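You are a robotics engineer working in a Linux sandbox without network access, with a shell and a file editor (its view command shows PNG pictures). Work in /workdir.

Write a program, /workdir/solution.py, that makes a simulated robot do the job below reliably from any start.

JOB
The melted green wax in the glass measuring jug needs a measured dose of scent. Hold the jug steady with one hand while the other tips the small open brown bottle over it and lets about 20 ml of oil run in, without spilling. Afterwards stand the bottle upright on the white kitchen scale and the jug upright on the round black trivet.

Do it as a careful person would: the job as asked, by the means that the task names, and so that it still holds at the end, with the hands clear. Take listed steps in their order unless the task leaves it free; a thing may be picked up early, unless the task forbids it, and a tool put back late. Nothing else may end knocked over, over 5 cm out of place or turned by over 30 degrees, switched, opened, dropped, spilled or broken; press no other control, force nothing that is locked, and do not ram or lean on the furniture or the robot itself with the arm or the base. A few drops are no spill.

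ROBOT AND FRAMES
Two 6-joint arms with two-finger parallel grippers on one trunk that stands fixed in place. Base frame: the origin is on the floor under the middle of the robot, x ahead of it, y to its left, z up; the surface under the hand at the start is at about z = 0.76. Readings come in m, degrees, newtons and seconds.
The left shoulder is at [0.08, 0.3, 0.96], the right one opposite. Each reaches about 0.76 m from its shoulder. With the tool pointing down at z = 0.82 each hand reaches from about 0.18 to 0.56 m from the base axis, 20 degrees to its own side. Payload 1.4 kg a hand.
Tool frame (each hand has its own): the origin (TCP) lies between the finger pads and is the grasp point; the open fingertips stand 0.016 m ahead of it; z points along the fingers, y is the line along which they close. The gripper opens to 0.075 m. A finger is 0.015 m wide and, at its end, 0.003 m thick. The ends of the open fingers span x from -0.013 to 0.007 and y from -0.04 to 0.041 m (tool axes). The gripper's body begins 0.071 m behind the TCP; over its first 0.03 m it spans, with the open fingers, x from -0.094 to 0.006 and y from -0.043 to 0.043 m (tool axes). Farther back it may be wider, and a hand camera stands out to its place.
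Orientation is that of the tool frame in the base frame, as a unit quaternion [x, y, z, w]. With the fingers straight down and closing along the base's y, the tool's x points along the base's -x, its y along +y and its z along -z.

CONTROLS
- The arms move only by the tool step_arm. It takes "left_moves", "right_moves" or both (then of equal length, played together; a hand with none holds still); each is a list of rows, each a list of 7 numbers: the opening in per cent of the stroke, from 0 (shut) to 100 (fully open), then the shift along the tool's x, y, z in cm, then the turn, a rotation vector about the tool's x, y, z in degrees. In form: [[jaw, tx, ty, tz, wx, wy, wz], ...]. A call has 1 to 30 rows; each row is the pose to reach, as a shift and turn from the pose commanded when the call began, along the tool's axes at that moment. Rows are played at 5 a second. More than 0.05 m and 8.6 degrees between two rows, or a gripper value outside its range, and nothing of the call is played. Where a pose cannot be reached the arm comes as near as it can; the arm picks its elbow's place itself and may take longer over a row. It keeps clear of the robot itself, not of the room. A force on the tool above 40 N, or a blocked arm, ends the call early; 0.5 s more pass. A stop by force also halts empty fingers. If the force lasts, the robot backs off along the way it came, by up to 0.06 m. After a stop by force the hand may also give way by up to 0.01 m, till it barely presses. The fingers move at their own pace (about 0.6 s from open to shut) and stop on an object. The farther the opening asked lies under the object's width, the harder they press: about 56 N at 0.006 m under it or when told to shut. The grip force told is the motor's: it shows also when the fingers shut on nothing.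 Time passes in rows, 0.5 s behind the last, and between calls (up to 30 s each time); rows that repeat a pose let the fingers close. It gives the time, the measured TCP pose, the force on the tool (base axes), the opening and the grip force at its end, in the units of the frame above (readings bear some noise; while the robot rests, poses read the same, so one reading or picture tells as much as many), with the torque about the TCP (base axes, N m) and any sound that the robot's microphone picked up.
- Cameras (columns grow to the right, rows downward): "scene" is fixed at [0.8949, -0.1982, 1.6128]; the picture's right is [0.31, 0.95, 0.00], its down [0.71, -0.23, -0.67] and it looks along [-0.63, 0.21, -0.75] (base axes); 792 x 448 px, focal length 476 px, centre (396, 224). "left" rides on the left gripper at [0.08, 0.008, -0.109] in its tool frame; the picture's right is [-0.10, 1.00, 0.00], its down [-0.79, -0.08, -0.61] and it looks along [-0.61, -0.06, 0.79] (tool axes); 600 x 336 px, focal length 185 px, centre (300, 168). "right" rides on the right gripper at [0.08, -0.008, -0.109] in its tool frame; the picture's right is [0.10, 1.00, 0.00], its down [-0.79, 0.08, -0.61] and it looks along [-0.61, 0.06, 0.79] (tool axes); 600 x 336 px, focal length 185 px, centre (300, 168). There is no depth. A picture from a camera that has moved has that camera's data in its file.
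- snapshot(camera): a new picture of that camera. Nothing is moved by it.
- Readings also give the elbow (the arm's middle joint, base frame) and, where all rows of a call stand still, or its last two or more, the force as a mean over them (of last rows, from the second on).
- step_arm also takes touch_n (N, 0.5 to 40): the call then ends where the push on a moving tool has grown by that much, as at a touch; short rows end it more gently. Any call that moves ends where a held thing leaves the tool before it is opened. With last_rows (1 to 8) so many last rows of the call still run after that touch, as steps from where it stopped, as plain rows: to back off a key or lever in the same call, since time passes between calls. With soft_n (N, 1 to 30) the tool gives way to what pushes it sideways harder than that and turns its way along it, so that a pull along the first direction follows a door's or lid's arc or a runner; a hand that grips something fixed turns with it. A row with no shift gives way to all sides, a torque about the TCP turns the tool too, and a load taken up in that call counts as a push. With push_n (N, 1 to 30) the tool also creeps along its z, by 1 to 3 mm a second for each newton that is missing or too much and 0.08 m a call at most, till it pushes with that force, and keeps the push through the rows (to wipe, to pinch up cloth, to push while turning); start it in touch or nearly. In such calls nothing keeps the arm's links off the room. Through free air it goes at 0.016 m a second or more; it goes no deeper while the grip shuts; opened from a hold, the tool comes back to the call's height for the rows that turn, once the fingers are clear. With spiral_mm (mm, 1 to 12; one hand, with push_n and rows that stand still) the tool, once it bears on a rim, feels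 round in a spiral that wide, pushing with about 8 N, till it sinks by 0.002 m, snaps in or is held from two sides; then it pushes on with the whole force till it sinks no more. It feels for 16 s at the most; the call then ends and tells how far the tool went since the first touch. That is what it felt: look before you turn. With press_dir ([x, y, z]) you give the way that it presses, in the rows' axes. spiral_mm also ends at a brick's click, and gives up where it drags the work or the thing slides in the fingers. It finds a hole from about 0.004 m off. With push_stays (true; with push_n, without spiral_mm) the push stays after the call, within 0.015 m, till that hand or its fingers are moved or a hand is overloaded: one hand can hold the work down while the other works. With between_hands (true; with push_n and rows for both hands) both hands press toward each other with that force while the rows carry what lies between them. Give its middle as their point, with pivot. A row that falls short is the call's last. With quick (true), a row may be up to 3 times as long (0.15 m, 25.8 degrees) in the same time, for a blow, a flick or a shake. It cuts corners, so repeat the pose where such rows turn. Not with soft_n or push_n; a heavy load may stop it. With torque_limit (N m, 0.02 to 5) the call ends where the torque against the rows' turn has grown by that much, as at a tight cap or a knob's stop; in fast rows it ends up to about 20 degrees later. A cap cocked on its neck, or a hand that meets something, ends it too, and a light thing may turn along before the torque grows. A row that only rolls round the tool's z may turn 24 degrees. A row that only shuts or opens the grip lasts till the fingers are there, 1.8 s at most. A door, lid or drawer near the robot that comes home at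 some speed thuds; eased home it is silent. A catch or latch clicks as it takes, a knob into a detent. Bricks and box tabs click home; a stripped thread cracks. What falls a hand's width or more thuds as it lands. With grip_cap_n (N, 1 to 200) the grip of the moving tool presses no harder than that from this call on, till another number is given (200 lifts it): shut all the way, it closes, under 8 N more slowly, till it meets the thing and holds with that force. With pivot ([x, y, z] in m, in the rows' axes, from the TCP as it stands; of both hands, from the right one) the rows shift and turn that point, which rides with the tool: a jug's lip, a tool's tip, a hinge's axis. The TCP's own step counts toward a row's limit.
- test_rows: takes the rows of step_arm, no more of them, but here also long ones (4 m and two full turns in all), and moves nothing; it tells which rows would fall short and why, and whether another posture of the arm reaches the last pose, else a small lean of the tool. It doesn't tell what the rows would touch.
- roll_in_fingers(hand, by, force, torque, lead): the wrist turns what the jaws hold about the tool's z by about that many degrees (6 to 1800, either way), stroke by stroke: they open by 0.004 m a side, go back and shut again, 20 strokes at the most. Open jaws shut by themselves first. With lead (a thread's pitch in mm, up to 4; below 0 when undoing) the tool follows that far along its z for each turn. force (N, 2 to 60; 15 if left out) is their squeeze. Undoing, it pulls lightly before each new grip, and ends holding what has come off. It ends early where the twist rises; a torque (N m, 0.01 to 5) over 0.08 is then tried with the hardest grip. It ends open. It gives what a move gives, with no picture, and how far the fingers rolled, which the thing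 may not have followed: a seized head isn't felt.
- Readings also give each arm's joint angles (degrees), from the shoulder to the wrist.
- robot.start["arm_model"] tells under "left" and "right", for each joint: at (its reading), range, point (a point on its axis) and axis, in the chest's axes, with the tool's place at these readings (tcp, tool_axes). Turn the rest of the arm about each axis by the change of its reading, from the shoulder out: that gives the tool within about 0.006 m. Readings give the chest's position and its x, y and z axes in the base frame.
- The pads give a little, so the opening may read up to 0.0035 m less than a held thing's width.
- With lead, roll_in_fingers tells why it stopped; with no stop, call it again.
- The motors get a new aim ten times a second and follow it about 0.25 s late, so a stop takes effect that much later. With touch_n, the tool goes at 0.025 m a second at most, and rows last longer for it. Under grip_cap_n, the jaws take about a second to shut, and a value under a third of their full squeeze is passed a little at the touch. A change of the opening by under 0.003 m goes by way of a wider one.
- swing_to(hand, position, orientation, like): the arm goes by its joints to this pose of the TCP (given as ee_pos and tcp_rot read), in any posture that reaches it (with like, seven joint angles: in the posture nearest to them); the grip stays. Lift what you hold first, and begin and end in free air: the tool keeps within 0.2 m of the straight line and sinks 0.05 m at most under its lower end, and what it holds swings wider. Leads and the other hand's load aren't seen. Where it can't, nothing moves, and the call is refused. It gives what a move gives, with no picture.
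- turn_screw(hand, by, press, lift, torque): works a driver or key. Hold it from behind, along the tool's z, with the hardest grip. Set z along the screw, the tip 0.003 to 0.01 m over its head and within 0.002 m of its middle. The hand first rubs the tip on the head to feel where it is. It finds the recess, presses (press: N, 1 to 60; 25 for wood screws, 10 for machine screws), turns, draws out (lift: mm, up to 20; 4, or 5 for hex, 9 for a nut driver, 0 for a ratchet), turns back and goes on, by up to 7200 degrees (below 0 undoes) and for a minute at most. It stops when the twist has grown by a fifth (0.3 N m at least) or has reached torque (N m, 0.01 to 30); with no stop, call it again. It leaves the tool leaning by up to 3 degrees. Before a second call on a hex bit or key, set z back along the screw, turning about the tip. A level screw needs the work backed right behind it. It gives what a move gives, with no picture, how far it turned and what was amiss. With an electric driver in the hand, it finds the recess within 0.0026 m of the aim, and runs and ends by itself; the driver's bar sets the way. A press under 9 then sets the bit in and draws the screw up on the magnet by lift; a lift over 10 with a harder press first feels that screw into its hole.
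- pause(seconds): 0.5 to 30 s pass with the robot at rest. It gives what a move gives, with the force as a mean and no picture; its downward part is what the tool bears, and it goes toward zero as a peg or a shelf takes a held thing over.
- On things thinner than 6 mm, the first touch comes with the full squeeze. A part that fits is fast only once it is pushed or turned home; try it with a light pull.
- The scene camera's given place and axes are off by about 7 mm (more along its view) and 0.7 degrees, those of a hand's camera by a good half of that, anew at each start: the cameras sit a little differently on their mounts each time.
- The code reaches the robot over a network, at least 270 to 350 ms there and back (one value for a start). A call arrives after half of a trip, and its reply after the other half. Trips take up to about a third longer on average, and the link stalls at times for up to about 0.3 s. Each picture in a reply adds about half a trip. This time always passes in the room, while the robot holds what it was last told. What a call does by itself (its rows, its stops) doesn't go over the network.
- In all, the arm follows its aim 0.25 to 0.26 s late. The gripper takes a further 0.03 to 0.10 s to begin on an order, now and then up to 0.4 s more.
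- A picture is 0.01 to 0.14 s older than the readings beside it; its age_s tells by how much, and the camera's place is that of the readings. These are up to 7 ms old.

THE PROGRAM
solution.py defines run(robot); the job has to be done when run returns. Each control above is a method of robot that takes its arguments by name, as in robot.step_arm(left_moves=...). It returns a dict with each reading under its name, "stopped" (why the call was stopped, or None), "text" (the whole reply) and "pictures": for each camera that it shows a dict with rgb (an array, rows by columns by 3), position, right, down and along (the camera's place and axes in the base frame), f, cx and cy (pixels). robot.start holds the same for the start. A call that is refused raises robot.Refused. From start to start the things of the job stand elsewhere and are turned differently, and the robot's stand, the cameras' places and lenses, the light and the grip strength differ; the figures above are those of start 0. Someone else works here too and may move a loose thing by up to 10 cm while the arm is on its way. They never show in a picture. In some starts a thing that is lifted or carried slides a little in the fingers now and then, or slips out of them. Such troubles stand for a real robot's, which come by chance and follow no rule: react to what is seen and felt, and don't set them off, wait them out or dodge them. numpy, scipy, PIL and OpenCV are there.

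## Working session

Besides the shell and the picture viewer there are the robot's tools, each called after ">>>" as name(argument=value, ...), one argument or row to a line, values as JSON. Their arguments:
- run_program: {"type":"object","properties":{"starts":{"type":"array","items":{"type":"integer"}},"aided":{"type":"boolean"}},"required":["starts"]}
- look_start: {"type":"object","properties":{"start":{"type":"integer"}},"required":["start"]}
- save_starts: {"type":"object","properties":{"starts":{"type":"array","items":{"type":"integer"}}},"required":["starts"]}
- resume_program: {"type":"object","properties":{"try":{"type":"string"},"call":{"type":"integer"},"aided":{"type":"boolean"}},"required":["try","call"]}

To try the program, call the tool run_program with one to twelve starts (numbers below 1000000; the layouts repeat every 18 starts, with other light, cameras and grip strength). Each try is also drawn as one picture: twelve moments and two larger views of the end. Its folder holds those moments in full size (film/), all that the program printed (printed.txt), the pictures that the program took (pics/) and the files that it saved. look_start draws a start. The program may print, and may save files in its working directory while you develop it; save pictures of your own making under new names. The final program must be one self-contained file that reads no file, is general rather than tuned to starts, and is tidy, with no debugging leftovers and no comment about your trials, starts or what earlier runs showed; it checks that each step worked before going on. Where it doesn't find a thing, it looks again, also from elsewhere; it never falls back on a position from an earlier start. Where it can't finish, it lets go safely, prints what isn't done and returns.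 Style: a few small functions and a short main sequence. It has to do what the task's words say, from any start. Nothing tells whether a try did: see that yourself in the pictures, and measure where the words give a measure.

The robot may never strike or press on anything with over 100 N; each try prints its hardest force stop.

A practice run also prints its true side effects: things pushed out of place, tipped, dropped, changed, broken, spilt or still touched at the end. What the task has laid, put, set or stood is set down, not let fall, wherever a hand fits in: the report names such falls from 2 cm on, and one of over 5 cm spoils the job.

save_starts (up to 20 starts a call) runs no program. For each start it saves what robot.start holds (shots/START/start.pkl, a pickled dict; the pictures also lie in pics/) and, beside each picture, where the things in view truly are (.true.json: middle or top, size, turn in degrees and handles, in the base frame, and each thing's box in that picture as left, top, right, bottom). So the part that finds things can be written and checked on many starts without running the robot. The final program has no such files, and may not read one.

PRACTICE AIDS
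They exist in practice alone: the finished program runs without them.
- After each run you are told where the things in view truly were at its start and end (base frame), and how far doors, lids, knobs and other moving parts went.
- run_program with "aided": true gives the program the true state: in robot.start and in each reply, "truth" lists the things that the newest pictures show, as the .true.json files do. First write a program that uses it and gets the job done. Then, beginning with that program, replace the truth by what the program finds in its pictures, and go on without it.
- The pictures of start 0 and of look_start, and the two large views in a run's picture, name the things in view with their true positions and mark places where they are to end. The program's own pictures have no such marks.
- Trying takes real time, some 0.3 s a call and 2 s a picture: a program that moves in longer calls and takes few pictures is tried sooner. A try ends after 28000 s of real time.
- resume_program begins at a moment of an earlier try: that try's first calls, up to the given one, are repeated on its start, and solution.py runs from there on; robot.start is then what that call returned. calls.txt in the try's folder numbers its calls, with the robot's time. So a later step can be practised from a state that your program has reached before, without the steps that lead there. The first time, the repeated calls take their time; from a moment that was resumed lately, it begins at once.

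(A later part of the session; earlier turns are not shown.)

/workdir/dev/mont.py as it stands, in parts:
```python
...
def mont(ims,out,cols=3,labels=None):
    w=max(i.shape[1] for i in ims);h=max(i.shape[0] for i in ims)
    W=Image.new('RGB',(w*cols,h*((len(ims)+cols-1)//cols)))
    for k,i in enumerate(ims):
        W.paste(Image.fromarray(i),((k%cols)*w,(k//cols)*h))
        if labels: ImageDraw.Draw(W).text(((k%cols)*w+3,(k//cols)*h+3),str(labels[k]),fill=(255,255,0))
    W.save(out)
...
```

```bash
cd /workdir; cat solution.py
```

```text
"""Dose the melted wax with about 20 ml of scent, then put the bottle on the scale and the jug on the trivet.

The right hand holds the bottle, the left hand holds the jug by its handle. Things are found by fitting
their outlines to the hand cameras' pictures. The dose is metered by the bottle's tilt: the left camera
shows where the oil begins to run, and each degree beyond that lets a known amount out.
Lengths are in metres, angles in degrees; a place is (x, y, z, yaw) in the base frame.
"""
from collections import namedtuple
from contextlib import suppress
from copy import copy
from itertools import islice, product

import cv2
import numpy as np
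from scipy.ndimage import gaussian_filter1d, map_coordinates
from scipy.optimize import least_squares
from scipy.spatial.transform import Rotation, Slerp

TABLE = 0.76
UP = np.array([0.0, 0.0, 1.0])


class Trouble(Exception):
    """A step could not be done."""


class Lost(Trouble):
    """A thing is not to be seen from anywhere."""


class Slipped(Trouble):
    """The thing in this arm's hand is no longer held as it was taken."""

    def __init__(self, arm):
        super().__init__(f"the {arm.load.name} slipped in the fingers")
        self.arm = arm


# ---------------------------------------------------------------- geometry

def turn(axis, degrees):
    return Rotation.from_rotvec(np.radians(degrees) * np.asarray(axis, float)).as_matrix()


def toward(azimuth):
    return turn(UP, azimuth)[:, 0]


def azimuth_of(vector):
    return np.degrees(np.arctan2(vector[..., 1], vector[..., 0]))


def wrapped(degrees):
    return (degrees + 180) % 360 - 180


def attitude(heading, pitch):
    """Tool axes with the fingers raised by pitch from straight down, toward the heading."""
    return turn(UP, heading) @ turn([0, 1, 0], 180 - pitch)


def placed(points, place):
    """Points of a thing's own frame in the base frame, for one place or for an array of places."""
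    place = np.asarray(place, float)[..., None, :]
    cos, sin = np.cos(np.radians(place[..., 3])), np.sin(np.radians(place[..., 3]))
    x, y, z = points.T
    return np.stack([cos * x - sin * y, sin * x + cos * y, z + 0 * cos], -1) + place[..., :3]


def rings(*profile):
    """Points of a turned body, from (radius, height) pairs."""
    angles = np.linspace(0, 2 * np.pi, 60, endpoint=False)
    return np.vstack([np.c_[r * np.cos(angles), r * np.sin(angles), z + 0 * angles] for r, z in profile])


def apart(place, other):
    return np.linalg.norm((place - other)[..., :2], axis=-1)


def ramp(values, low, high):
    return np.clip((values - low) / (high - low), 0, 1)


def grid(place, **spans):
    """Places round the given one; each of x, y, z and yaw may have a (half width, step)."""
    axes = [np.arange(-round(half / step), round(half / step) + 1) * step
            for half, step in (spans.get(name, (0, 1)) for name in ('x', 'y', 'z', 'yaw'))]
    return np.stack(np.meshgrid(*axes, indexing='ij'), -1).reshape(-1, 4) + place


# ---------------------------------------------------------------- the things' shapes and looks

# parts: convex point sets; likeness: how much a pixel's colour, set against the table's, is the thing's;
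# least: the score that counts as a sighting; contrast: the mix of red, green and blue that is higher
# inside its outline than outside; round: alike from all sides; grip, width: where the pads hold it.
Thing = namedtuple('Thing', 'name parts likeness least contrast round grip width', defaults=(None, None))

SURE = 0.45  # a thing counts as found when this share of its outline lies on edges
WAX_HEIGHT, WAX_RADIUS = 0.044, 0.040
RIM_HEIGHT, RIM_RADIUS = 0.098, 0.051
BOTTLE_HEIGHT, STAND_HEIGHT = 0.113, 0.018

JUG = Thing('jug', [rings((WAX_RADIUS, WAX_HEIGHT))],
            lambda light, warm, green: ramp(light, -0.4, -0.9) * (0.3 + 0.7 * ramp(green, 0.22, 0.42)),
            0.2, (-1, 0, 0), True, np.array([0.071, 0, 0.085]), 0.012)
BOTTLE = Thing('bottle', [rings((0.018, 0), (0.021, 0.004), (0.021, 0.075), (0.019, 0.082), (0.012, 0.096)),
                          rings((0.0105, 0.096), (0.0105, BOTTLE_HEIGHT))],
               lambda light, warm, green: ramp(warm, 0.1, 0.5) * ramp(green, -0.05, -0.25),
               0.2, (0, 0, -1), True, np.array([-0.005, 0, 0.052]), 0.041)
TRIVET = Thing('trivet', [rings((0.073, STAND_HEIGHT), (0.075, 0.015), (0.075, 0.012), (0.073, 0.0095))],
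               lambda light, warm, green: ramp(light + 0.8 * warm, -0.25, -0.65),
               0.4, (-1, 0, 0), True)
SCALE = Thing('scale', [np.vstack([rings((0.018, STAND_HEIGHT), (0.018, 0.009))[::3] + [x, y, 0]
                                   for x, y in product(np.linspace(-0.092, 0.092, 7), (-0.067, 0, 0.067))])],
              lambda light, warm, green: ramp(light, -0.05, 0.25) * ramp(warm, -0.05, -0.2),
              0.35, (0, 0, 0.7), False)
JUG_FOOT = rings((0.035, 0.004), (WAX_RADIUS, WAX_HEIGHT))
SPOUT_DRIP = np.linspace([-0.046, 0, 0.059], [-0.061, 0, 0.097], 14)
HANDLE_BEND = np.array([[0.081, 0, 0.085], [0.084, 0, 0.083], [0.086, 0, 0.079]])
FINGERTIP = np.array([[-0.027, 0.0381, -0.0145], [-0.0063, 0.0381, 0.0161], [0.0065, 0.0381, 0.016],
                      [0.0073, 0.0401, 0.016], [0.0086, 0.0442, -0.0132]])
FINGER = np.vstack([FINGERTIP, [[-0.051, 0.0381, -0.05], [0.012, 0.058, -0.05], [0.012, 0.06, -0.062]]])
FINGERTIPS = Thing('fingertips', [FINGERTIP, FINGERTIP * [1, -1, 1]],
                   lambda light, warm, green: ramp(light, 0, -0.7), 0.3, (-1, 0, 0), False)


# ---------------------------------------------------------------- seeing

class View:
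    """A picture with its camera; only so many of its rows are looked at."""

    def __init__(self, picture, rows=1000):
        self.rgb = picture['rgb'].astype(np.float32)
        self.at = np.array(picture['position'], float)
        self.axes = np.array([picture['right'], picture['down'], picture['along']], float)
        self.f, self.centre = picture['f'], np.array([picture['cx'], picture['cy']]) - 0.5
        self.clear = np.ones(self.rgb.shape[:2], np.float32)
        self.clear[rows:] = 0
        table = grid([0.47, 0, TABLE, 0], x=(0.15, 0.01), y=(0.5, 0.02))[:, :3]
        table = table[(table - self.at) @ self.axes[2] > 0.03]
        shown = self.cover(table) * self.clear if len(table) else 0 * self.clear
        self.table_colour = np.median(self.rgb[(shown if shown.any() else self.clear) > 0], 0)

    def shift(self, error, about):
        """Move the camera by error: a shift, and a rotation vector about the given point."""
        rotation = Rotation.from_rotvec(error[3:]).as_matrix()
        self.at, self.axes = about + error[:3] + rotation @ (self.at - about), self.axes @ rotation.T

    def project(self, points):
        local = (points - self.at) @ self.axes.T
        return local[..., :2] / np.maximum(local[..., 2:], 1e-3) * self.f + self.centre

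    @staticmethod
    def sample(image, pixels):
        return map_coordinates(image, [pixels[..., 1], pixels[..., 0]], order=1)

    def cover(self, points):
        """The pixels that a convex body covers, as ones among zeros."""
        hull = cv2.convexHull(np.int32(np.clip(self.project(points), -5000, 5000)))
        return cv2.fillConvexPoly(np.zeros_like(self.clear), hull, 1)

    def hide(self, points):
        """Mark what lies behind a convex body as unseen."""
        self.clear *= 1 - cv2.dilate(self.cover(points), np.ones((5, 5)))

    def likeness(self, thing):
        ratios = (cv2.GaussianBlur(self.rgb, (0, 0), 0.8) + 8) / (self.table_colour + 8)
        red, green, blue = np.moveaxis(np.log(ratios), 2, 0)
        return thing.likeness((red + green + blue) / 3, red - blue, green - red).astype(np.float32)

    def outline(self, thing, place, spacing=2.0):
        """Points on the thing's silhouette (in its own frame) and their outward normals in the picture."""
        loops = []
        for part in thing.parts:
            part = part[(placed(part, place) - self.at) @ self.axes[2] > 0.02]
            if len(part) > 3:
                pixels = np.float32(self.project(placed(part, place)))
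                corners = cv2.convexHull(pixels, clockwise=False, returnPoints=False)[:, 0]
                loops.append((part[np.r_[corners, corners[0]]], pixels[corners]))
        points, normals = [np.zeros((0, 3))], [np.zeros((0, 2))]
        for loop, hull in loops:
            run = np.r_[0, np.cumsum(np.linalg.norm(np.roll(hull, -1, 0) - hull, axis=1))]
            marks = np.linspace(0, run[-1], int(np.clip(run[-1] / spacing, 24, 240)), endpoint=False)
            on = np.stack([np.interp(marks, run, coordinate) for coordinate in loop.T], 1)
            pixels = self.project(placed(on, place))
            along = np.roll(pixels, -1, 0) - np.roll(pixels, 1, 0)
            others = [other for _, other in loops if other is not hull]
            outer = [all(cv2.pointPolygonTest(other, tuple(pixel), True) < -1 for other in others) for pixel in pixels]
            points.append(on[outer])
            normals.append((along[:, ::-1] * [1, -1] / (np.linalg.norm(along, axis=1, keepdims=True) + 1e-9))[outer])
        return np.vstack(points), np.vstack(normals)

    def edges(self, thing, place, reach):
        """Outline points, the pixels of the strongest edge within reach of each, normals and weights."""
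        points, normals = self.outline(thing, place)
        pixels = self.project(placed(points, place))
        width = int(max(2, reach))
        offsets = np.arange(-2 * reach - width, 2 * reach + width + 1) / 2
        lines = pixels[:, None] + offsets[:, None] * normals[:, None]
        signal = self.rgb @ np.float32(thing.contrast) / self.table_colour.mean()
        profiles = np.mean([self.sample(signal, lines + k * normals[:, None, ::-1] * [1, -1]) for k in (-1, 0, 1)], 0)
        kernel = np.r_[np.ones(width), 0, -np.ones(width)] / width
        steps = np.lib.stride_tricks.sliding_window_view(profiles, len(kernel), axis=1) @ kernel
        offsets = offsets[width:-width]
        best = 1 + np.argmax((steps * np.exp(-0.3 * (offsets / reach) ** 2))[:, 1:-1], 1)
        before, peak, after = (steps[np.arange(len(best)), best + k] for k in (-1, 0, 1))
        bend = np.minimum(before - 2 * peak + after, -1e-6)
        offset = offsets[best] + np.clip(0.25 * (before - after) / bend, -0.5, 0.5)
        seen = self.sample(self.clear, lines).min(1, initial=1) > 0.99
        if thing is JUG:
            rays = self.at - placed(points, place)
            through = placed(points, place) + rays * (RIM_HEIGHT - WAX_HEIGHT) / rays[:, 2:]
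            seen &= apart(through, place[:3]) < RIM_RADIUS - 0.006
        return points[seen], (pixels + offset[:, None] * normals)[seen], normals[seen], ramp(peak, 0.02, 0.15)[seen]

    def scores(self, thing, places):
        """For each place, how much more the inside of the outline looks like the thing than the outside."""
        middle = np.mean(places, 0)
        points, normals = self.outline(thing, middle, 6.0)
        if len(points) == 0:
            return np.zeros(len(places))
        size = np.ptp(np.vstack(thing.parts)[:, 0])
        across = (normals @ self.axes[:2]) @ turn(UP, middle[3]) * np.clip(0.08 * size, 0.002, 0.01)
        places = np.array(places)
        if thing.round:
            places[:, 3] = middle[3] + azimuth_of(places[:, :3] - self.at) - azimuth_of(middle[:3] - self.at)
        inside, outside = (self.project(placed(points + side * across, places)) for side in (-1, 1))
        likeness, seen = self.likeness(thing), self.sample(self.clear, inside) * self.sample(self.clear, outside)
        gain = (self.sample(likeness, inside) - self.sample(likeness, outside)) * seen
        return gain.sum(1) / np.maximum(seen.sum(1), 0.6 * len(points))

    def peaks(self, thing, places):
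        """The best few places at which the thing seems to be, well apart from each other."""
        scores = self.scores(thing, places)
        for _ in range(3):
            if scores.max() > thing.least:
                best = places[scores.argmax()]
                scores[apart(places, best) < 0.03] = 0
                yield best

    def handle_scores(self, jug):
        """For each whole degree, the signs that the jug's handle points that way.

        The signs are the handle's dark bend and, opposite, the green run of wax under the spout.
        """
        self.hide(placed(JUG_FOOT, jug))
        places = np.c_[np.tile(jug[:3], (360, 1)), np.arange(360)]
        red, green, blue = np.moveaxis(np.log(cv2.GaussianBlur(self.rgb, (0, 0), 0.6) + 15), 2, 0)

        def stands_out(image, points, shifts, fully):
            pixels = np.array([self.project(placed(points + shift, places)) for shift in [0, *shifts, *-shifts]])
            middle, *around = self.sample(image, pixels)
            return np.mean(ramp(middle - np.max(around, 0), 0, fully) * self.sample(self.clear, pixels).min(0), 1)

        return (stands_out(2 * green - red - blue, SPOUT_DRIP, np.array([[0, 0.007, 0]]), 0.2)
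                + 0.4 * stands_out(-red, HANDLE_BEND, np.array([[0.016, 0, 0], [0, 0.014, 0]]), 0.6))

    def specks(self, earlier):
        """The number of the wax's pixels that differ from an earlier view; both are in the jug's own frame."""
        now, before = (view.rgb.mean(2) / view.table_colour.mean() for view in (self, earlier))
        near = np.ones((5, 5))
        change = np.maximum(now - cv2.dilate(before, near), cv2.erode(before, near) - now)
        wax = self.cover(rings((WAX_RADIUS - 0.005, WAX_HEIGHT))) * self.cover(rings((RIM_RADIUS - 0.009, RIM_HEIGHT)))
        return np.sum(change * wax > 0.1)


def fit(view, guesses, spread, reaches, camera_cov=1e-10 * np.eye(6), about=np.zeros(3)):
    """Fit things' places and the camera's error to the edges in a view, and move the view's camera by that.

    Returns the places, the share of each outline that met an edge, the error and its covariance.
    """
    things, start = [thing for thing, _ in guesses], np.array([place for _, place in guesses], float)
    whiten, camera = np.linalg.inv(np.linalg.cholesky(camera_cov)), (view.at, view.axes)
    unknown = np.zeros(6 + start.size)

    def apply(unknown):
        view.at, view.axes = camera
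        view.shift(unknown[:6], about)
        return start + unknown[6:].reshape(start.shape) * spread

    def misses(unknown):
        return [((view.project(placed(points, place)) - pixels) * normals).sum(1)
                for (points, pixels, normals, _), place in zip(found, apply(unknown))]

    def residuals(unknown):
        miss = np.concatenate(misses(unknown)) / (0.25 * reach)
        weights = np.concatenate([edges[3] for edges in found])
        return np.r_[0.6 * weights * np.sign(miss) * np.sqrt(np.log1p(miss ** 2)), whiten @ unknown[:6], unknown[6:]]

    for reach in reaches:
        found = [view.edges(thing, place, reach) for thing, place in zip(things, apply(unknown))]
        solution = least_squares(residuals, unknown, x_scale='jac', max_nfev=12)
< truncated lines 293-549 >
...s[:, 0])]

    def tilt_of_held(self):
        return np.degrees(np.arccos(min(1, UP @ self.pose()[1] @ self.grasp.axes[:, 2])))

    def pose_to_hold(self, place, tilt=np.eye(3)):
        """The tool's pose that puts the load at a place, tilted about its foot."""
        axes = tilt @ turn(UP, place[3]) @ self.grasp.axes.T
        return place[:3] - axes @ self.grasp.offset, axes

    def carry_toward(self, goal):
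        """Carry the load one stride toward the goal, just clear of what lies under it. True once it is there."""
        here = self.place_of_held()
        way = np.r_[(goal - here)[:2], 0, wrapped(goal[3] - here[3])]
        step = here + way / max(1, apart(goal, here) / STRIDE, abs(way[3]) / 15)
        height = self.surface(np.array([here, step]), 0.05).max() + HOVER
        if here[2] < height - 0.005:
            step = here.copy()
        elif apart(goal, here) < 0.008 and abs(way[3]) < 5 and here[2] < height + 0.006 and self.tilt_of_held() < 3:
            return True
        step[2] = max(height, here[2] - STRIDE)
        self.follow([self.pose_to_hold(step)], 0.05)
        return False

# ---------------------------------------------------------------- finding and taking

VIEWPOINTS = {'left': [(0.40, 0.22, -15, 5), (0.34, 0.12, 0, 0), (0.34, 0.33, -25, 5), (0.47, 0.2, -10, 15)],
              'right': [(0.40, -0.16, 20, 15), (0.40, -0.05, 10, 10), (0.34, -0.26, 30, 10), (0.33, -0.1, 10, 5)]}
BOTTLE_PITCH = 55
HOLD_PITCH, HOLD_TURN = -46, 116  # the jug is carried from the side, its handle turned this far left of the arm


def survey(arm):
    """Look over the table from above, from one viewpoint after another, till load and stand are found."""
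    for x, y, heading, pitch in 2 * VIEWPOINTS[arm.side]:
        arm.rise(TABLE + 0.19)
        arm.move(np.array([x, y, TABLE + 0.24]), attitude(heading, pitch), within=0.03)
        if not arm.mount.any():
            arm.find_mount()
        guesses = [(thing, np.array([0.44, y, TABLE, 0])) for thing in (arm.load, TRIVET, SCALE)]
        found = arm.locate(arm.view(), guesses, 0.19, 0.36)
        if arm.load.name in found and arm.stand.name in arm.seen and arm.mount.any():
            return found[arm.load.name]
    raise Lost(f"cannot see the {(arm.load if arm.stand.name in arm.seen else arm.stand).name}")


def see_again(arm, view, place, span):
    """The load's place as a nearer view shows it."""
    found = arm.locate(view, [(arm.load, place)], span)
    if not found:
        raise Trouble(f"the {arm.load.name} is not where it should be")
    return np.r_[found[arm.load.name][:3], place[3]]


def grip_point(thing, place):
    return place[:3] + turn(UP, place[3]) @ thing.grip


def take_bottle(arm):
    """Grip the bottle round its body."""
    bottle = survey(arm)
    bottle[3] = arm.bearing(bottle)
    axes = attitude(bottle[3], BOTTLE_PITCH)
    arm.move(grip_point(BOTTLE, bottle) - 0.13 * axes[:, 2] + 0.06 * UP, axes, within=0.015)
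    for gap in (0.13, 0.08, 0.04, 0):
        arm.move(grip_point(BOTTLE, bottle) - gap * axes[:, 2], axes, within=0.004 + gap / 12, speed=0.08)
        bottle = see_again(arm, arm.view(), bottle, 0.012 + gap / 6)
    arm.take(bottle)


def clear_best(scores):
    """The direction with the best score, if it stands well above all others."""
    best = np.argmax(gaussian_filter1d(scores, 2, mode='wrap'))
    return best if scores[best] > scores[np.abs(wrapped(np.arange(360) - best)) > 20].max() + 0.25 else None


def find_jug(arm):
    """The jug's place with its handle's direction, from as many close views as it takes."""
    jug, scores = survey(arm), np.zeros(360)
    for count, (swing, distance) in enumerate([(-30, 0.24), (35, 0.24), (0, 0.21), (-60, 0.26), (70, 0.26)]):
        attitudes = [attitude(arm.bearing(jug) + swing, pitch) for pitch in range(-16, 41, 8)]
        in_view = CAMERA + distance * turn([0, 1, 0], -22)[:, 2]
        poses = [(jug[:3] + WAX_HEIGHT * UP - axes @ in_view, axes) for axes in attitudes]
        arm.move(*max(poses, key=lambda pose: min(8, arm.margin(pose))), within=0.03)
        view = arm.view()
        found = arm.locate(view, [(JUG, jug)], 0.12)
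        if found:
            scores *= apart(found['jug'], jug) < 0.03
            jug = found['jug']
            scores += view.handle_scores(jug)
            if count and clear_best(scores) is not None:
                return np.r_[jug[:3], clear_best(scores)]
    raise Trouble("cannot see the jug's handle")


def handle_pose(jug, pitch, reverse=False, above=0.0):
    """The pose that pinches the handle's top bar; reversed, the hand faces the other way."""
    return grip_point(JUG, jug) + above * UP, attitude(jug[3] + 180 * reverse, pitch)


def take_handle(arm, jug, pitch, reverse=False):
    """Come down over the handle, looking at the jug on the way, and grip it. Returns the jug's place."""
    position, axes = arm.pose()
    over = handle_pose(jug, 10 if reverse else pitch, reverse, 0.07)
    headings = [wrapped(azimuth_of(facing[:, 1]) - 90 - arm.bearing(jug)) for facing in (axes, over[1])]
    halfway = (position + over[0]) / 2 + 0.01 * UP, attitude(arm.bearing(jug) + np.mean(headings), max(pitch, 10))
    arm.follow([halfway, over])
    arm.move(*over, within=0.01, speed=0.08)
    view = arm.view()
    jug = see_again(arm, view, jug, 0.03)
    handle = clear_best(view.handle_scores(jug))
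    if handle is not None:
        if abs(wrapped(handle - jug[3])) > 20:
            raise Trouble("the jug's handle is not where it should be")
        jug[3] += wrapped(handle - jug[3])
    for above in (0.04, 0):
        arm.move(*handle_pose(jug, pitch, reverse, above), within=0.003 + above / 10, speed=0.08)
        if not reverse:
            jug = see_again(arm, arm.view(), jug, 0.012)
    arm.take(jug)
    return jug


def turning_path(arm, jug, reverse):
    """Places through which the jug turns, beside the trivet, till its handle points to the left."""
    goal = np.array([np.clip(jug[0], 0.38, 0.47), max(jug[1], arm.seen['trivet'][1] + 0.15), TABLE, 0])
    goal[3] = arm.bearing(goal) + HOLD_TURN - 5
    most = 60 if reverse else 300
    way = np.r_[(goal - jug)[:3], most - (jug[3] - goal[3] + most) % 360]
    return [jug + way * np.r_[[min(1, 3 * share)] * 3, share] for share in np.linspace(0, 1, 13)]


def turn_jug(arm, jug):
    """Turn the jug round by its handle, gripped from above in whichever way the arm can follow."""
    def room(style):
        poses = [handle_pose(place, *style) for place in turning_path(arm, jug, style[1])[::3]]
        return min(6, arm.margin(handle_pose(jug, *style, 0.07), *poses))

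    pitch, reverse = max([(10, False), (20, False), (27, True), (27, False), (35, True)], key=room)
    path = turning_path(arm, take_handle(arm, jug, pitch, reverse), reverse)
    arm.follow([arm.pose_to_hold(place + [0, 0, 0.018, 0]) for place in path], 0.1)
    set_down(arm, TABLE)
    return path[-1]


def take_jug(arm):
    """Grip the jug's handle from the side, after turning the jug where that needs it."""
    jug = find_jug(arm)
    if arm.margin(handle_pose(jug, HOLD_PITCH), handle_pose(jug, HOLD_PITCH, above=0.07)) < 5:
        jug = turn_jug(arm, jug)
    take_handle(arm, jug, HOLD_PITCH)


# ---------------------------------------------------------------- carrying and putting down

def spot_on_stand(arm, farthest=0.7):
    """The place for the arm's load on the scale's pan or on the trivet, but no farther ahead than given."""
    place = arm.seen[arm.stand.name]
    middle = place[:3] + STAND_HEIGHT * UP + (0.012 * toward(place[3]) if arm.stand is SCALE else 0)
    middle[0] = min(middle[0], farthest)
    return np.r_[middle, arm.bearing(middle) + (HOLD_TURN if arm.load is JUG else 0)]


def hold_over_stand(arm, farthest=0.7):
    """Take the load, if need be, and carry it till it hangs just over its stand."""
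    if not arm.grasp:
        (take_jug if arm.load is JUG else take_bottle)(arm)
    for _ in range(35):
        arm.watch_stand()
        if arm.carry_toward(spot_on_stand(arm, farthest)):
            return
        arm.check_grip()
    raise Trouble(f"the {arm.load.name} cannot be brought over the {arm.stand.name}")


def set_down(arm, height):
    """Lower the load onto a surface, till its lowest edge is there or it stops sinking, and let go."""
    gaps = []
    while True:
        gaps.append(arm.place_of_held()[2] - height)
        if gaps[-1] < 0.0015 * arm.tilt_of_held() or (len(gaps) > 6 and gaps[-7] - gaps[-1] < 0.001):
            return let_go(arm)
        arm.play([np.r_[-0.4 * UP @ arm.pose()[1], 0, 0, 0]] * 2)


def let_go(arm):
    """Open the fingers and draw the hand away, back from the bottle or up from the jug."""
    arm.grip(100)
    position, axes = arm.pose()
    if arm.load is BOTTLE and position[2] < TABLE + 0.15:
        arm.move(position - 0.09 * axes[:, 2], axes, within=0.02, speed=0.08)
    arm.rise(TABLE + 0.17)


def put_on_stand(arm):
    """Stand the load on the scale or the trivet, and see that it stands there."""
    hold_over_stand(arm)
    if arm.load is JUG and arm.locate(arm.view(), [(TRIVET, arm.seen['trivet'])], 0.04):
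        hold_over_stand(arm)
    place = spot_on_stand(arm)
    heading = arm.bearing(place)
    set_down(arm, place[2])
    for back, height in ((0.11, 0.17), (0.06, 0.2), (0.14, 0.22)):
        arm.rise(TABLE + 0.2)
        arm.move(place[:3] - back * toward(heading) + height * UP, attitude(heading, 8), within=0.03)
        found = arm.locate(arm.view(), [(arm.load, place), (arm.stand, arm.seen[arm.stand.name])], 0.06)
        if arm.load.name in found and apart(found[arm.load.name], spot_on_stand(arm)) < 0.035:
            return
    raise Trouble(f"the {arm.load.name} is not seen standing on the {arm.stand.name}")


def put_down(arm):
    """Stand what the hand still holds on the first flat spot on the way to its stand, and let go."""
    if arm.grasp and arm.load is BOTTLE and 0.01 < arm.width < BOTTLE.width - 0.005:
        arm.grasp = Grasp(-0.1 * arm.grasp.axes[:, 2], arm.grasp.axes, arm.width)  # held by its neck
    if not arm.grasp or arm.width < arm.grasp.width - 0.005:
        return let_go(arm)
    for _ in range(20):
        here = arm.place_of_held()
        if here[2] < arm.surface(here, -0.035) + 0.025 and arm.surface(here, -0.035) == arm.surface(here, 0.04):
            break
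        arm.carry_toward(spot_on_stand(arm))
    set_down(arm, arm.surface(here))


# ---------------------------------------------------------------- pouring

DOSE, PER_DEGREE = 20, 3.6    # in ml; once the oil runs, each further degree of tilt lets that much out
DRY_TILT, LAST_TILT = 72, 95  # between these tilts the jug is watched for oil
PUDDLE, DROPS = 100, 15       # so many of the wax's pixels change when oil first runs in, and when more follows
POUR_REACH = 0.47             # the farthest ahead that the bottle can be tipped over the jug


def pour_pose(arm, jug, tilt):
    """The tool's pose with the bottle tipped that far and its lip over the jug, clear of the other hand."""
    height, back = (np.interp(tilt, [0, 30, 50, 60, 70, 78, 85], values) for values in (
        [0.14, 0.115, 0.08, 0.067, 0.056, 0.048, 0.04], [0.09, 0.05, 0.025, 0.012, 0.01, 0.01, 0.01]))
    tipped, way = turn(toward(jug[3] + 147), tilt), toward(jug[3] + 57)
    lip = jug[:3] + (RIM_HEIGHT + height) * UP - back * way
    return arm.pose_to_hold(np.r_[lip - tipped @ (BOTTLE_HEIGHT * UP + 0.009 * way), jug[3] + 12], tipped)


def tip(arm, jug, goal):
    """Tip the bottle over the jug, forward or back, to that tilt."""
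    tilts = np.linspace(arm.tilt_of_held(), goal, 8)[1:]
    arm.follow([pour_pose(arm, jug, tilt) for tilt in tilts], 0.08)


def let_run(left, right, jug):
    """Tip the bottle on in small steps till the dose is out. The steps count while oil is seen to fall."""
    earlier, running, changed, unseen = left.check_grip(), False, 0, 0
    for _ in range(80):
        tilt, missing = right.tilt_of_held(), (DOSE - right.poured) / PER_DEGREE
        if missing < 0.25:
            return right.play(np.zeros((25, 6)))
        if tilt > LAST_TILT:
            break
        right.follow([pour_pose(right, jug, tilt + np.clip(missing / 2, 0.3, 1 if running else 0.5))], 0.05)
        view = left.check_grip()
        specks, gained, earlier = view.specks(earlier), (right.tilt_of_held() - tilt) * PER_DEGREE, view
        if not running:
            changed += specks
            running = changed > (DROPS if right.poured else PUDDLE)
            right.poured += gained / 2 if running else 0
        elif specks or not unseen:
            right.poured, unseen = right.poured + gained, 0 if specks else gained
        else:  # no oil in two steps on end
            right.poured, running, changed, unseen = right.poured - unseen, False, 0, 0
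    raise Trouble(f"only about {right.poured:.0f} ml are seen to run into the jug")


def dose(left, right):
    """Hold the jug in the air over the trivet and let the dose of oil run in."""
    hold_over_stand(right)
    hold_over_stand(left, POUR_REACH)
    jug = left.place_of_held()
    right.check_grip()
    right.rise(right.pose()[0][2] + 0.04)
    right.move(*pour_pose(right, jug, 0), within=0.01, speed=0.1)
    try:
        for tilt in (45, DRY_TILT - 3):
            right.check_grip()
            tip(right, jug, tilt)
            right.locate(right.view(), [(TRIVET, left.seen['trivet'])], 0.03)
        right.move(*pour_pose(right, jug, DRY_TILT), within=0.004, speed=0.05)
        right.check_grip()
        let_run(left, right, jug)
    finally:
        tip(right, jug, 0)


# ---------------------------------------------------------------- the job

def make_room(left, right, trouble):
    """After a trouble: the bottle leaves the jug's side, a load that slipped is put down, empty hands draw away."""
    slipped = trouble.arm if isinstance(trouble, Slipped) else None
    if right.grasp and right is not slipped:
        hold_over_stand(right)
    for arm in (right, left):
        if arm is slipped or not arm.grasp:
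            put_down(arm)


def run(robot):
    left, right = Arm(robot, 'left', JUG, TRIVET), Arm(robot, 'right', BOTTLE, SCALE)
    steps = {"dose the wax": lambda: dose(left, right),
             "stand the bottle on the scale": lambda: put_on_stand(right),
             "stand the jug on the trivet": lambda: put_on_stand(left)}
    trouble = None
    for _ in range(20):
        try:
            if trouble:
                make_room(left, right, trouble)
            for name in list(steps):
                steps[name]()
                del steps[name]
            return
        except (Trouble, robot.Refused) as error:
            trouble = error
            print(f"Trouble: {trouble}")
            if isinstance(trouble, Lost):
                break
    for arm in (right, left):
        with suppress(Trouble, robot.Refused):
            put_down(arm)
    print("Not done: " + "; ".join(steps))
```

```bash
cd /workdir; for d in runs/021_start10*; do echo $d; cat $d/printed.txt; ls $d/pics | grep right.png | tail -3; done; python3 -c "
from PIL import Image
print(Image.open('runs/021_start1008/film.png').size, Image.open('runs/021_start1008/film/11_418s.png').size)"; cat dev/sumry.py; cat dev/lg.py | head -60
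```

```text
runs/021_start1008
283_right.png
287_right.png
298_right.png
runs/021_start1009
Trouble: the bottle slipped in the fingers
292_right.png
296_right.png
311_right.png
runs/021_start1010
280_right.png
284_right.png
298_right.png
runs/021_start1011
268_right.png
272_right.png
287_right.png
runs/021_start1012
278_right.png
282_right.png
292_right.png
runs/021_start1013
301_right.png
305_right.png
316_right.png
runs/021_start1014
281_right.png
285_right.png
298_right.png
runs/021_start1015
286_right.png
290_right.png
302_right.png
runs/021_start1016
275_right.png
279_right.png
290_right.png
(1280, 1000) (640, 400)
# short summary of runs: python3 dev/sumry.py 015  -> text, and /tmp/m.png with the scale displays
exec(open('/workdir/dev/lg.py').read())
import re,os
ims=[];lab=[]
for f in sorted(glob.glob(f'/workdir/runs/{sys.argv[1]}*'),key=lambda f:int(f.split('start')[-1])):
    run=os.path.basename(f); L=pickle.load(open(f+'/log.pkl','rb')); txt=open(f+'/notes.txt').read()
    N=[(t,d) for k,t,d in L if k=='note']
    bt=[(float(a),float(b)) for a,b in re.findall(r'btilt ([\d.]+) \(([\d.]+)\)',txt)]
    lag=np.mean([a-b for a,b in bt[-10:]]) if bt else 0
    rel=re.findall(r'(\w) release +w([\d.]+) Fz (\S+) \| \w+ z(\S+)(?: off (\[.*?\]) t(\d+))?',txt)
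    print(run,'brim',re.findall(r'btilt ([\d.]+) \S+ ml 0\.0',txt)[-1:],'end',bt[-1][0] if bt else '','lag %.1f'%lag,'pitch',*sorted(set(re.findall(r'(\w) grip.*pitch (\d+) grip (\d+)',txt))and{a+b+'/'+c for a,b,c in re.findall(r'(\w) grip.*pitch (\d+) grip (\d+)',txt)}),'| w',re.findall(r'r take +w([\d.]+)',txt),'| rel',' '.join('%s:F%s,z%s,t%s'%(r[0],r[2],r[3],r[5]) for r in rel),'| moved',re.findall(r'moved ([1-9]\d*)',txt),'| t',txt.strip().split('\n')[-1][:5],open(f+'/printed.txt').read().strip().replace('\n','; ').replace('Trouble: ',''))
    last=None
    for i,(k,t,d) in enumerate(L):
        if k=='note' and t=='put_on_stand' and d['side']=='right' and 'scale' in d['found']:
            s=next(dd for kk,tt,dd in L[i::-1] if kk=='snap'); last=(s,d)
    if last:
        s,n=last; a=arm_for(L[0][2],'right',s,n); v=a.view(); P=n['found']['scale']
        X,Y=np.meshgrid(np.linspace(.055,-.055,220),np.linspace(-.065,-.11,90))
        px=v.project(placed(np.c_[Y.ravel(),X.ravel(),np.full(X.size,STAND_HEIGHT)],P)).reshape(90,220,2).astype(np.float32)
        ims.append(cv2.remap(s['pictures']['right']['rgb'],px[...,0],px[...,1],cv2.INTER_CUBIC)); lab.append(run[4:])
if ims: mont(ims,'/tmp/m.png',4,lab)
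import sys; sys.path.insert(0,'/workdir/dev')
exec(''.join(open('/workdir/src/'+f).read() for f in ('a_head.py','b_vis.py','c_arm.py','d_job.py')))
from mont import *
import glob,time
np.set_printoptions(precision=2,suppress=True,linewidth=200)
class FakeRobot:
    def __init__(s,start): s.start=start; s.pic=None
    def snapshot(s,camera): return s.pic
def load(run):
    f=glob.glob(f'/workdir/runs/{run}*/log.pkl')[0]
    return pickle.load(open(f,'rb'))
def shots(run):
    """list of (tag, side, snapdata, note) for each snap, with the following note"""
    L=load(run); out=[]; 
    for i,(k,t,d) in enumerate(L):
        if k=='snap':
            n=next(((tt,dd) for kk,tt,dd in L[i+1:] if kk=='note'),(None,None))
            out.append((n[0],t['camera'],d,n[1]))
    return L[0][2],out
def arm_for(start,side,d,n):
    r=FakeRobot(start); r.pic=d; a=Arm(r,side,*((JUG,TRIVET) if side=='left' else (BOTTLE,SCALE))); a.reading=d
    if n and n['side']==side:
        a.error,a.cov,a.mount=n['error'].copy(),n['cov'].copy(),n['mount']
        if n['grasp']:
            from collections import namedtuple
            a.grasp=Grasp(*n['grasp'][:3]) if n['held'] else None
    return a
```

View /workdir/runs/021_start1008/film.png

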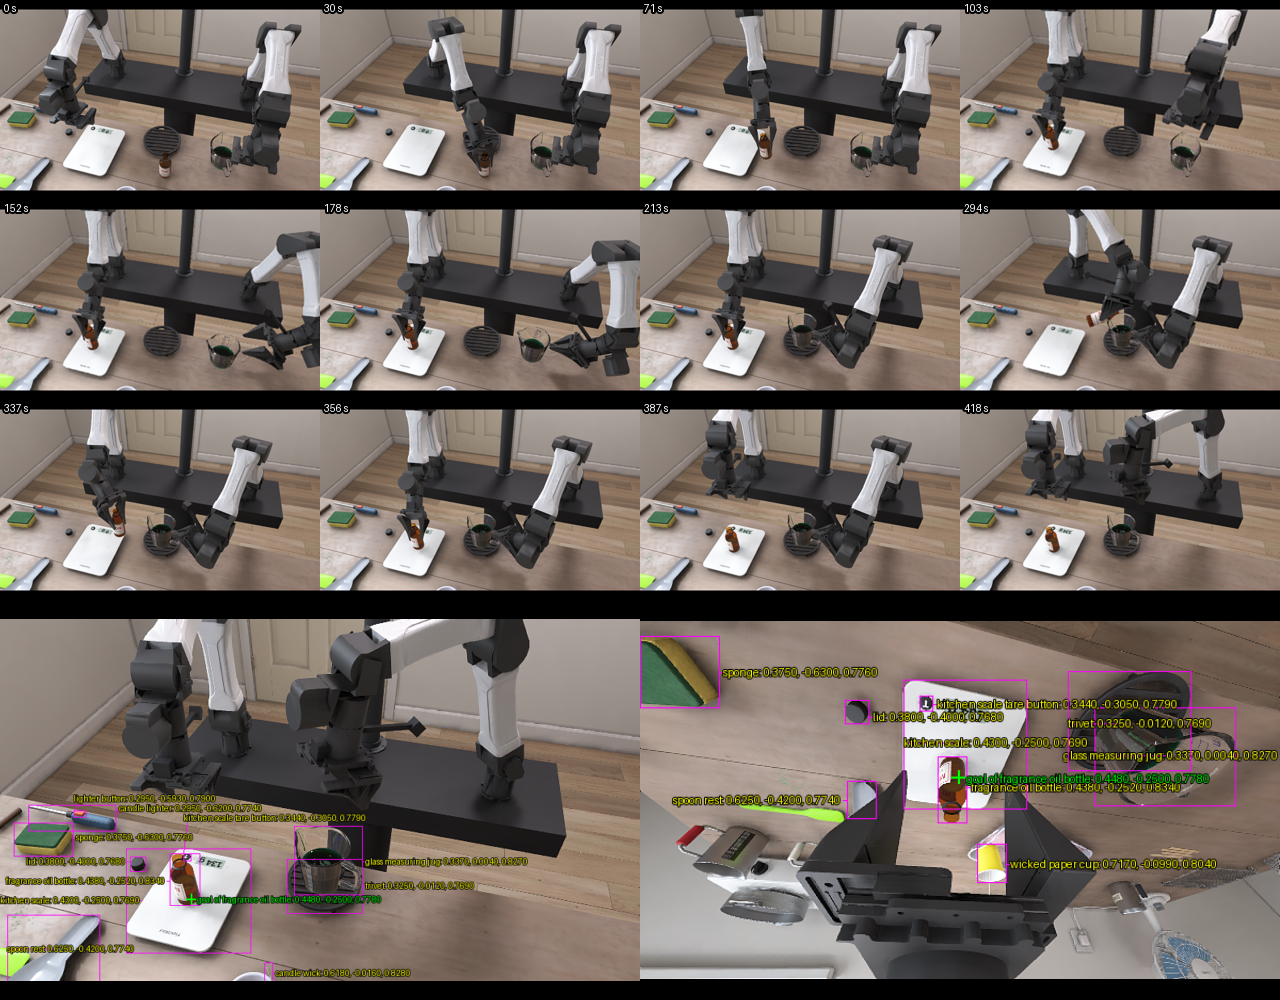

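```bash
cd /workdir; cat > dev/displays.py <<'EOF'
# montage of the scale displays from the last right-camera picture of each run: python3 dev/displays.py 021
exec(open('/workdir/dev/lg.py').read())
import os,json
from PIL import Image
ims=[];lab=[]
for pre in sys.argv[1:]:
  for f in sorted(glob.glob(f'/workdir/runs/{pre}*'),key=lambda f:int(f.split('start')[-1])):
    p=sorted(glob.glob(f+'/pics/*_right.png'))[-1]
    im=np.array(Image.open(p).convert('RGB'))
    crop=im[60:260,150:450]
    ims.append(cv2.resize(crop,None,fx=1.4,fy=1.4,interpolation=cv2.INTER_CUBIC)); lab.append(os.path.basename(f)[4:])
mont(ims,'/tmp/m.png',3,lab)
EOF
python3 dev/displays.py 021
```

```text
(no output)
```

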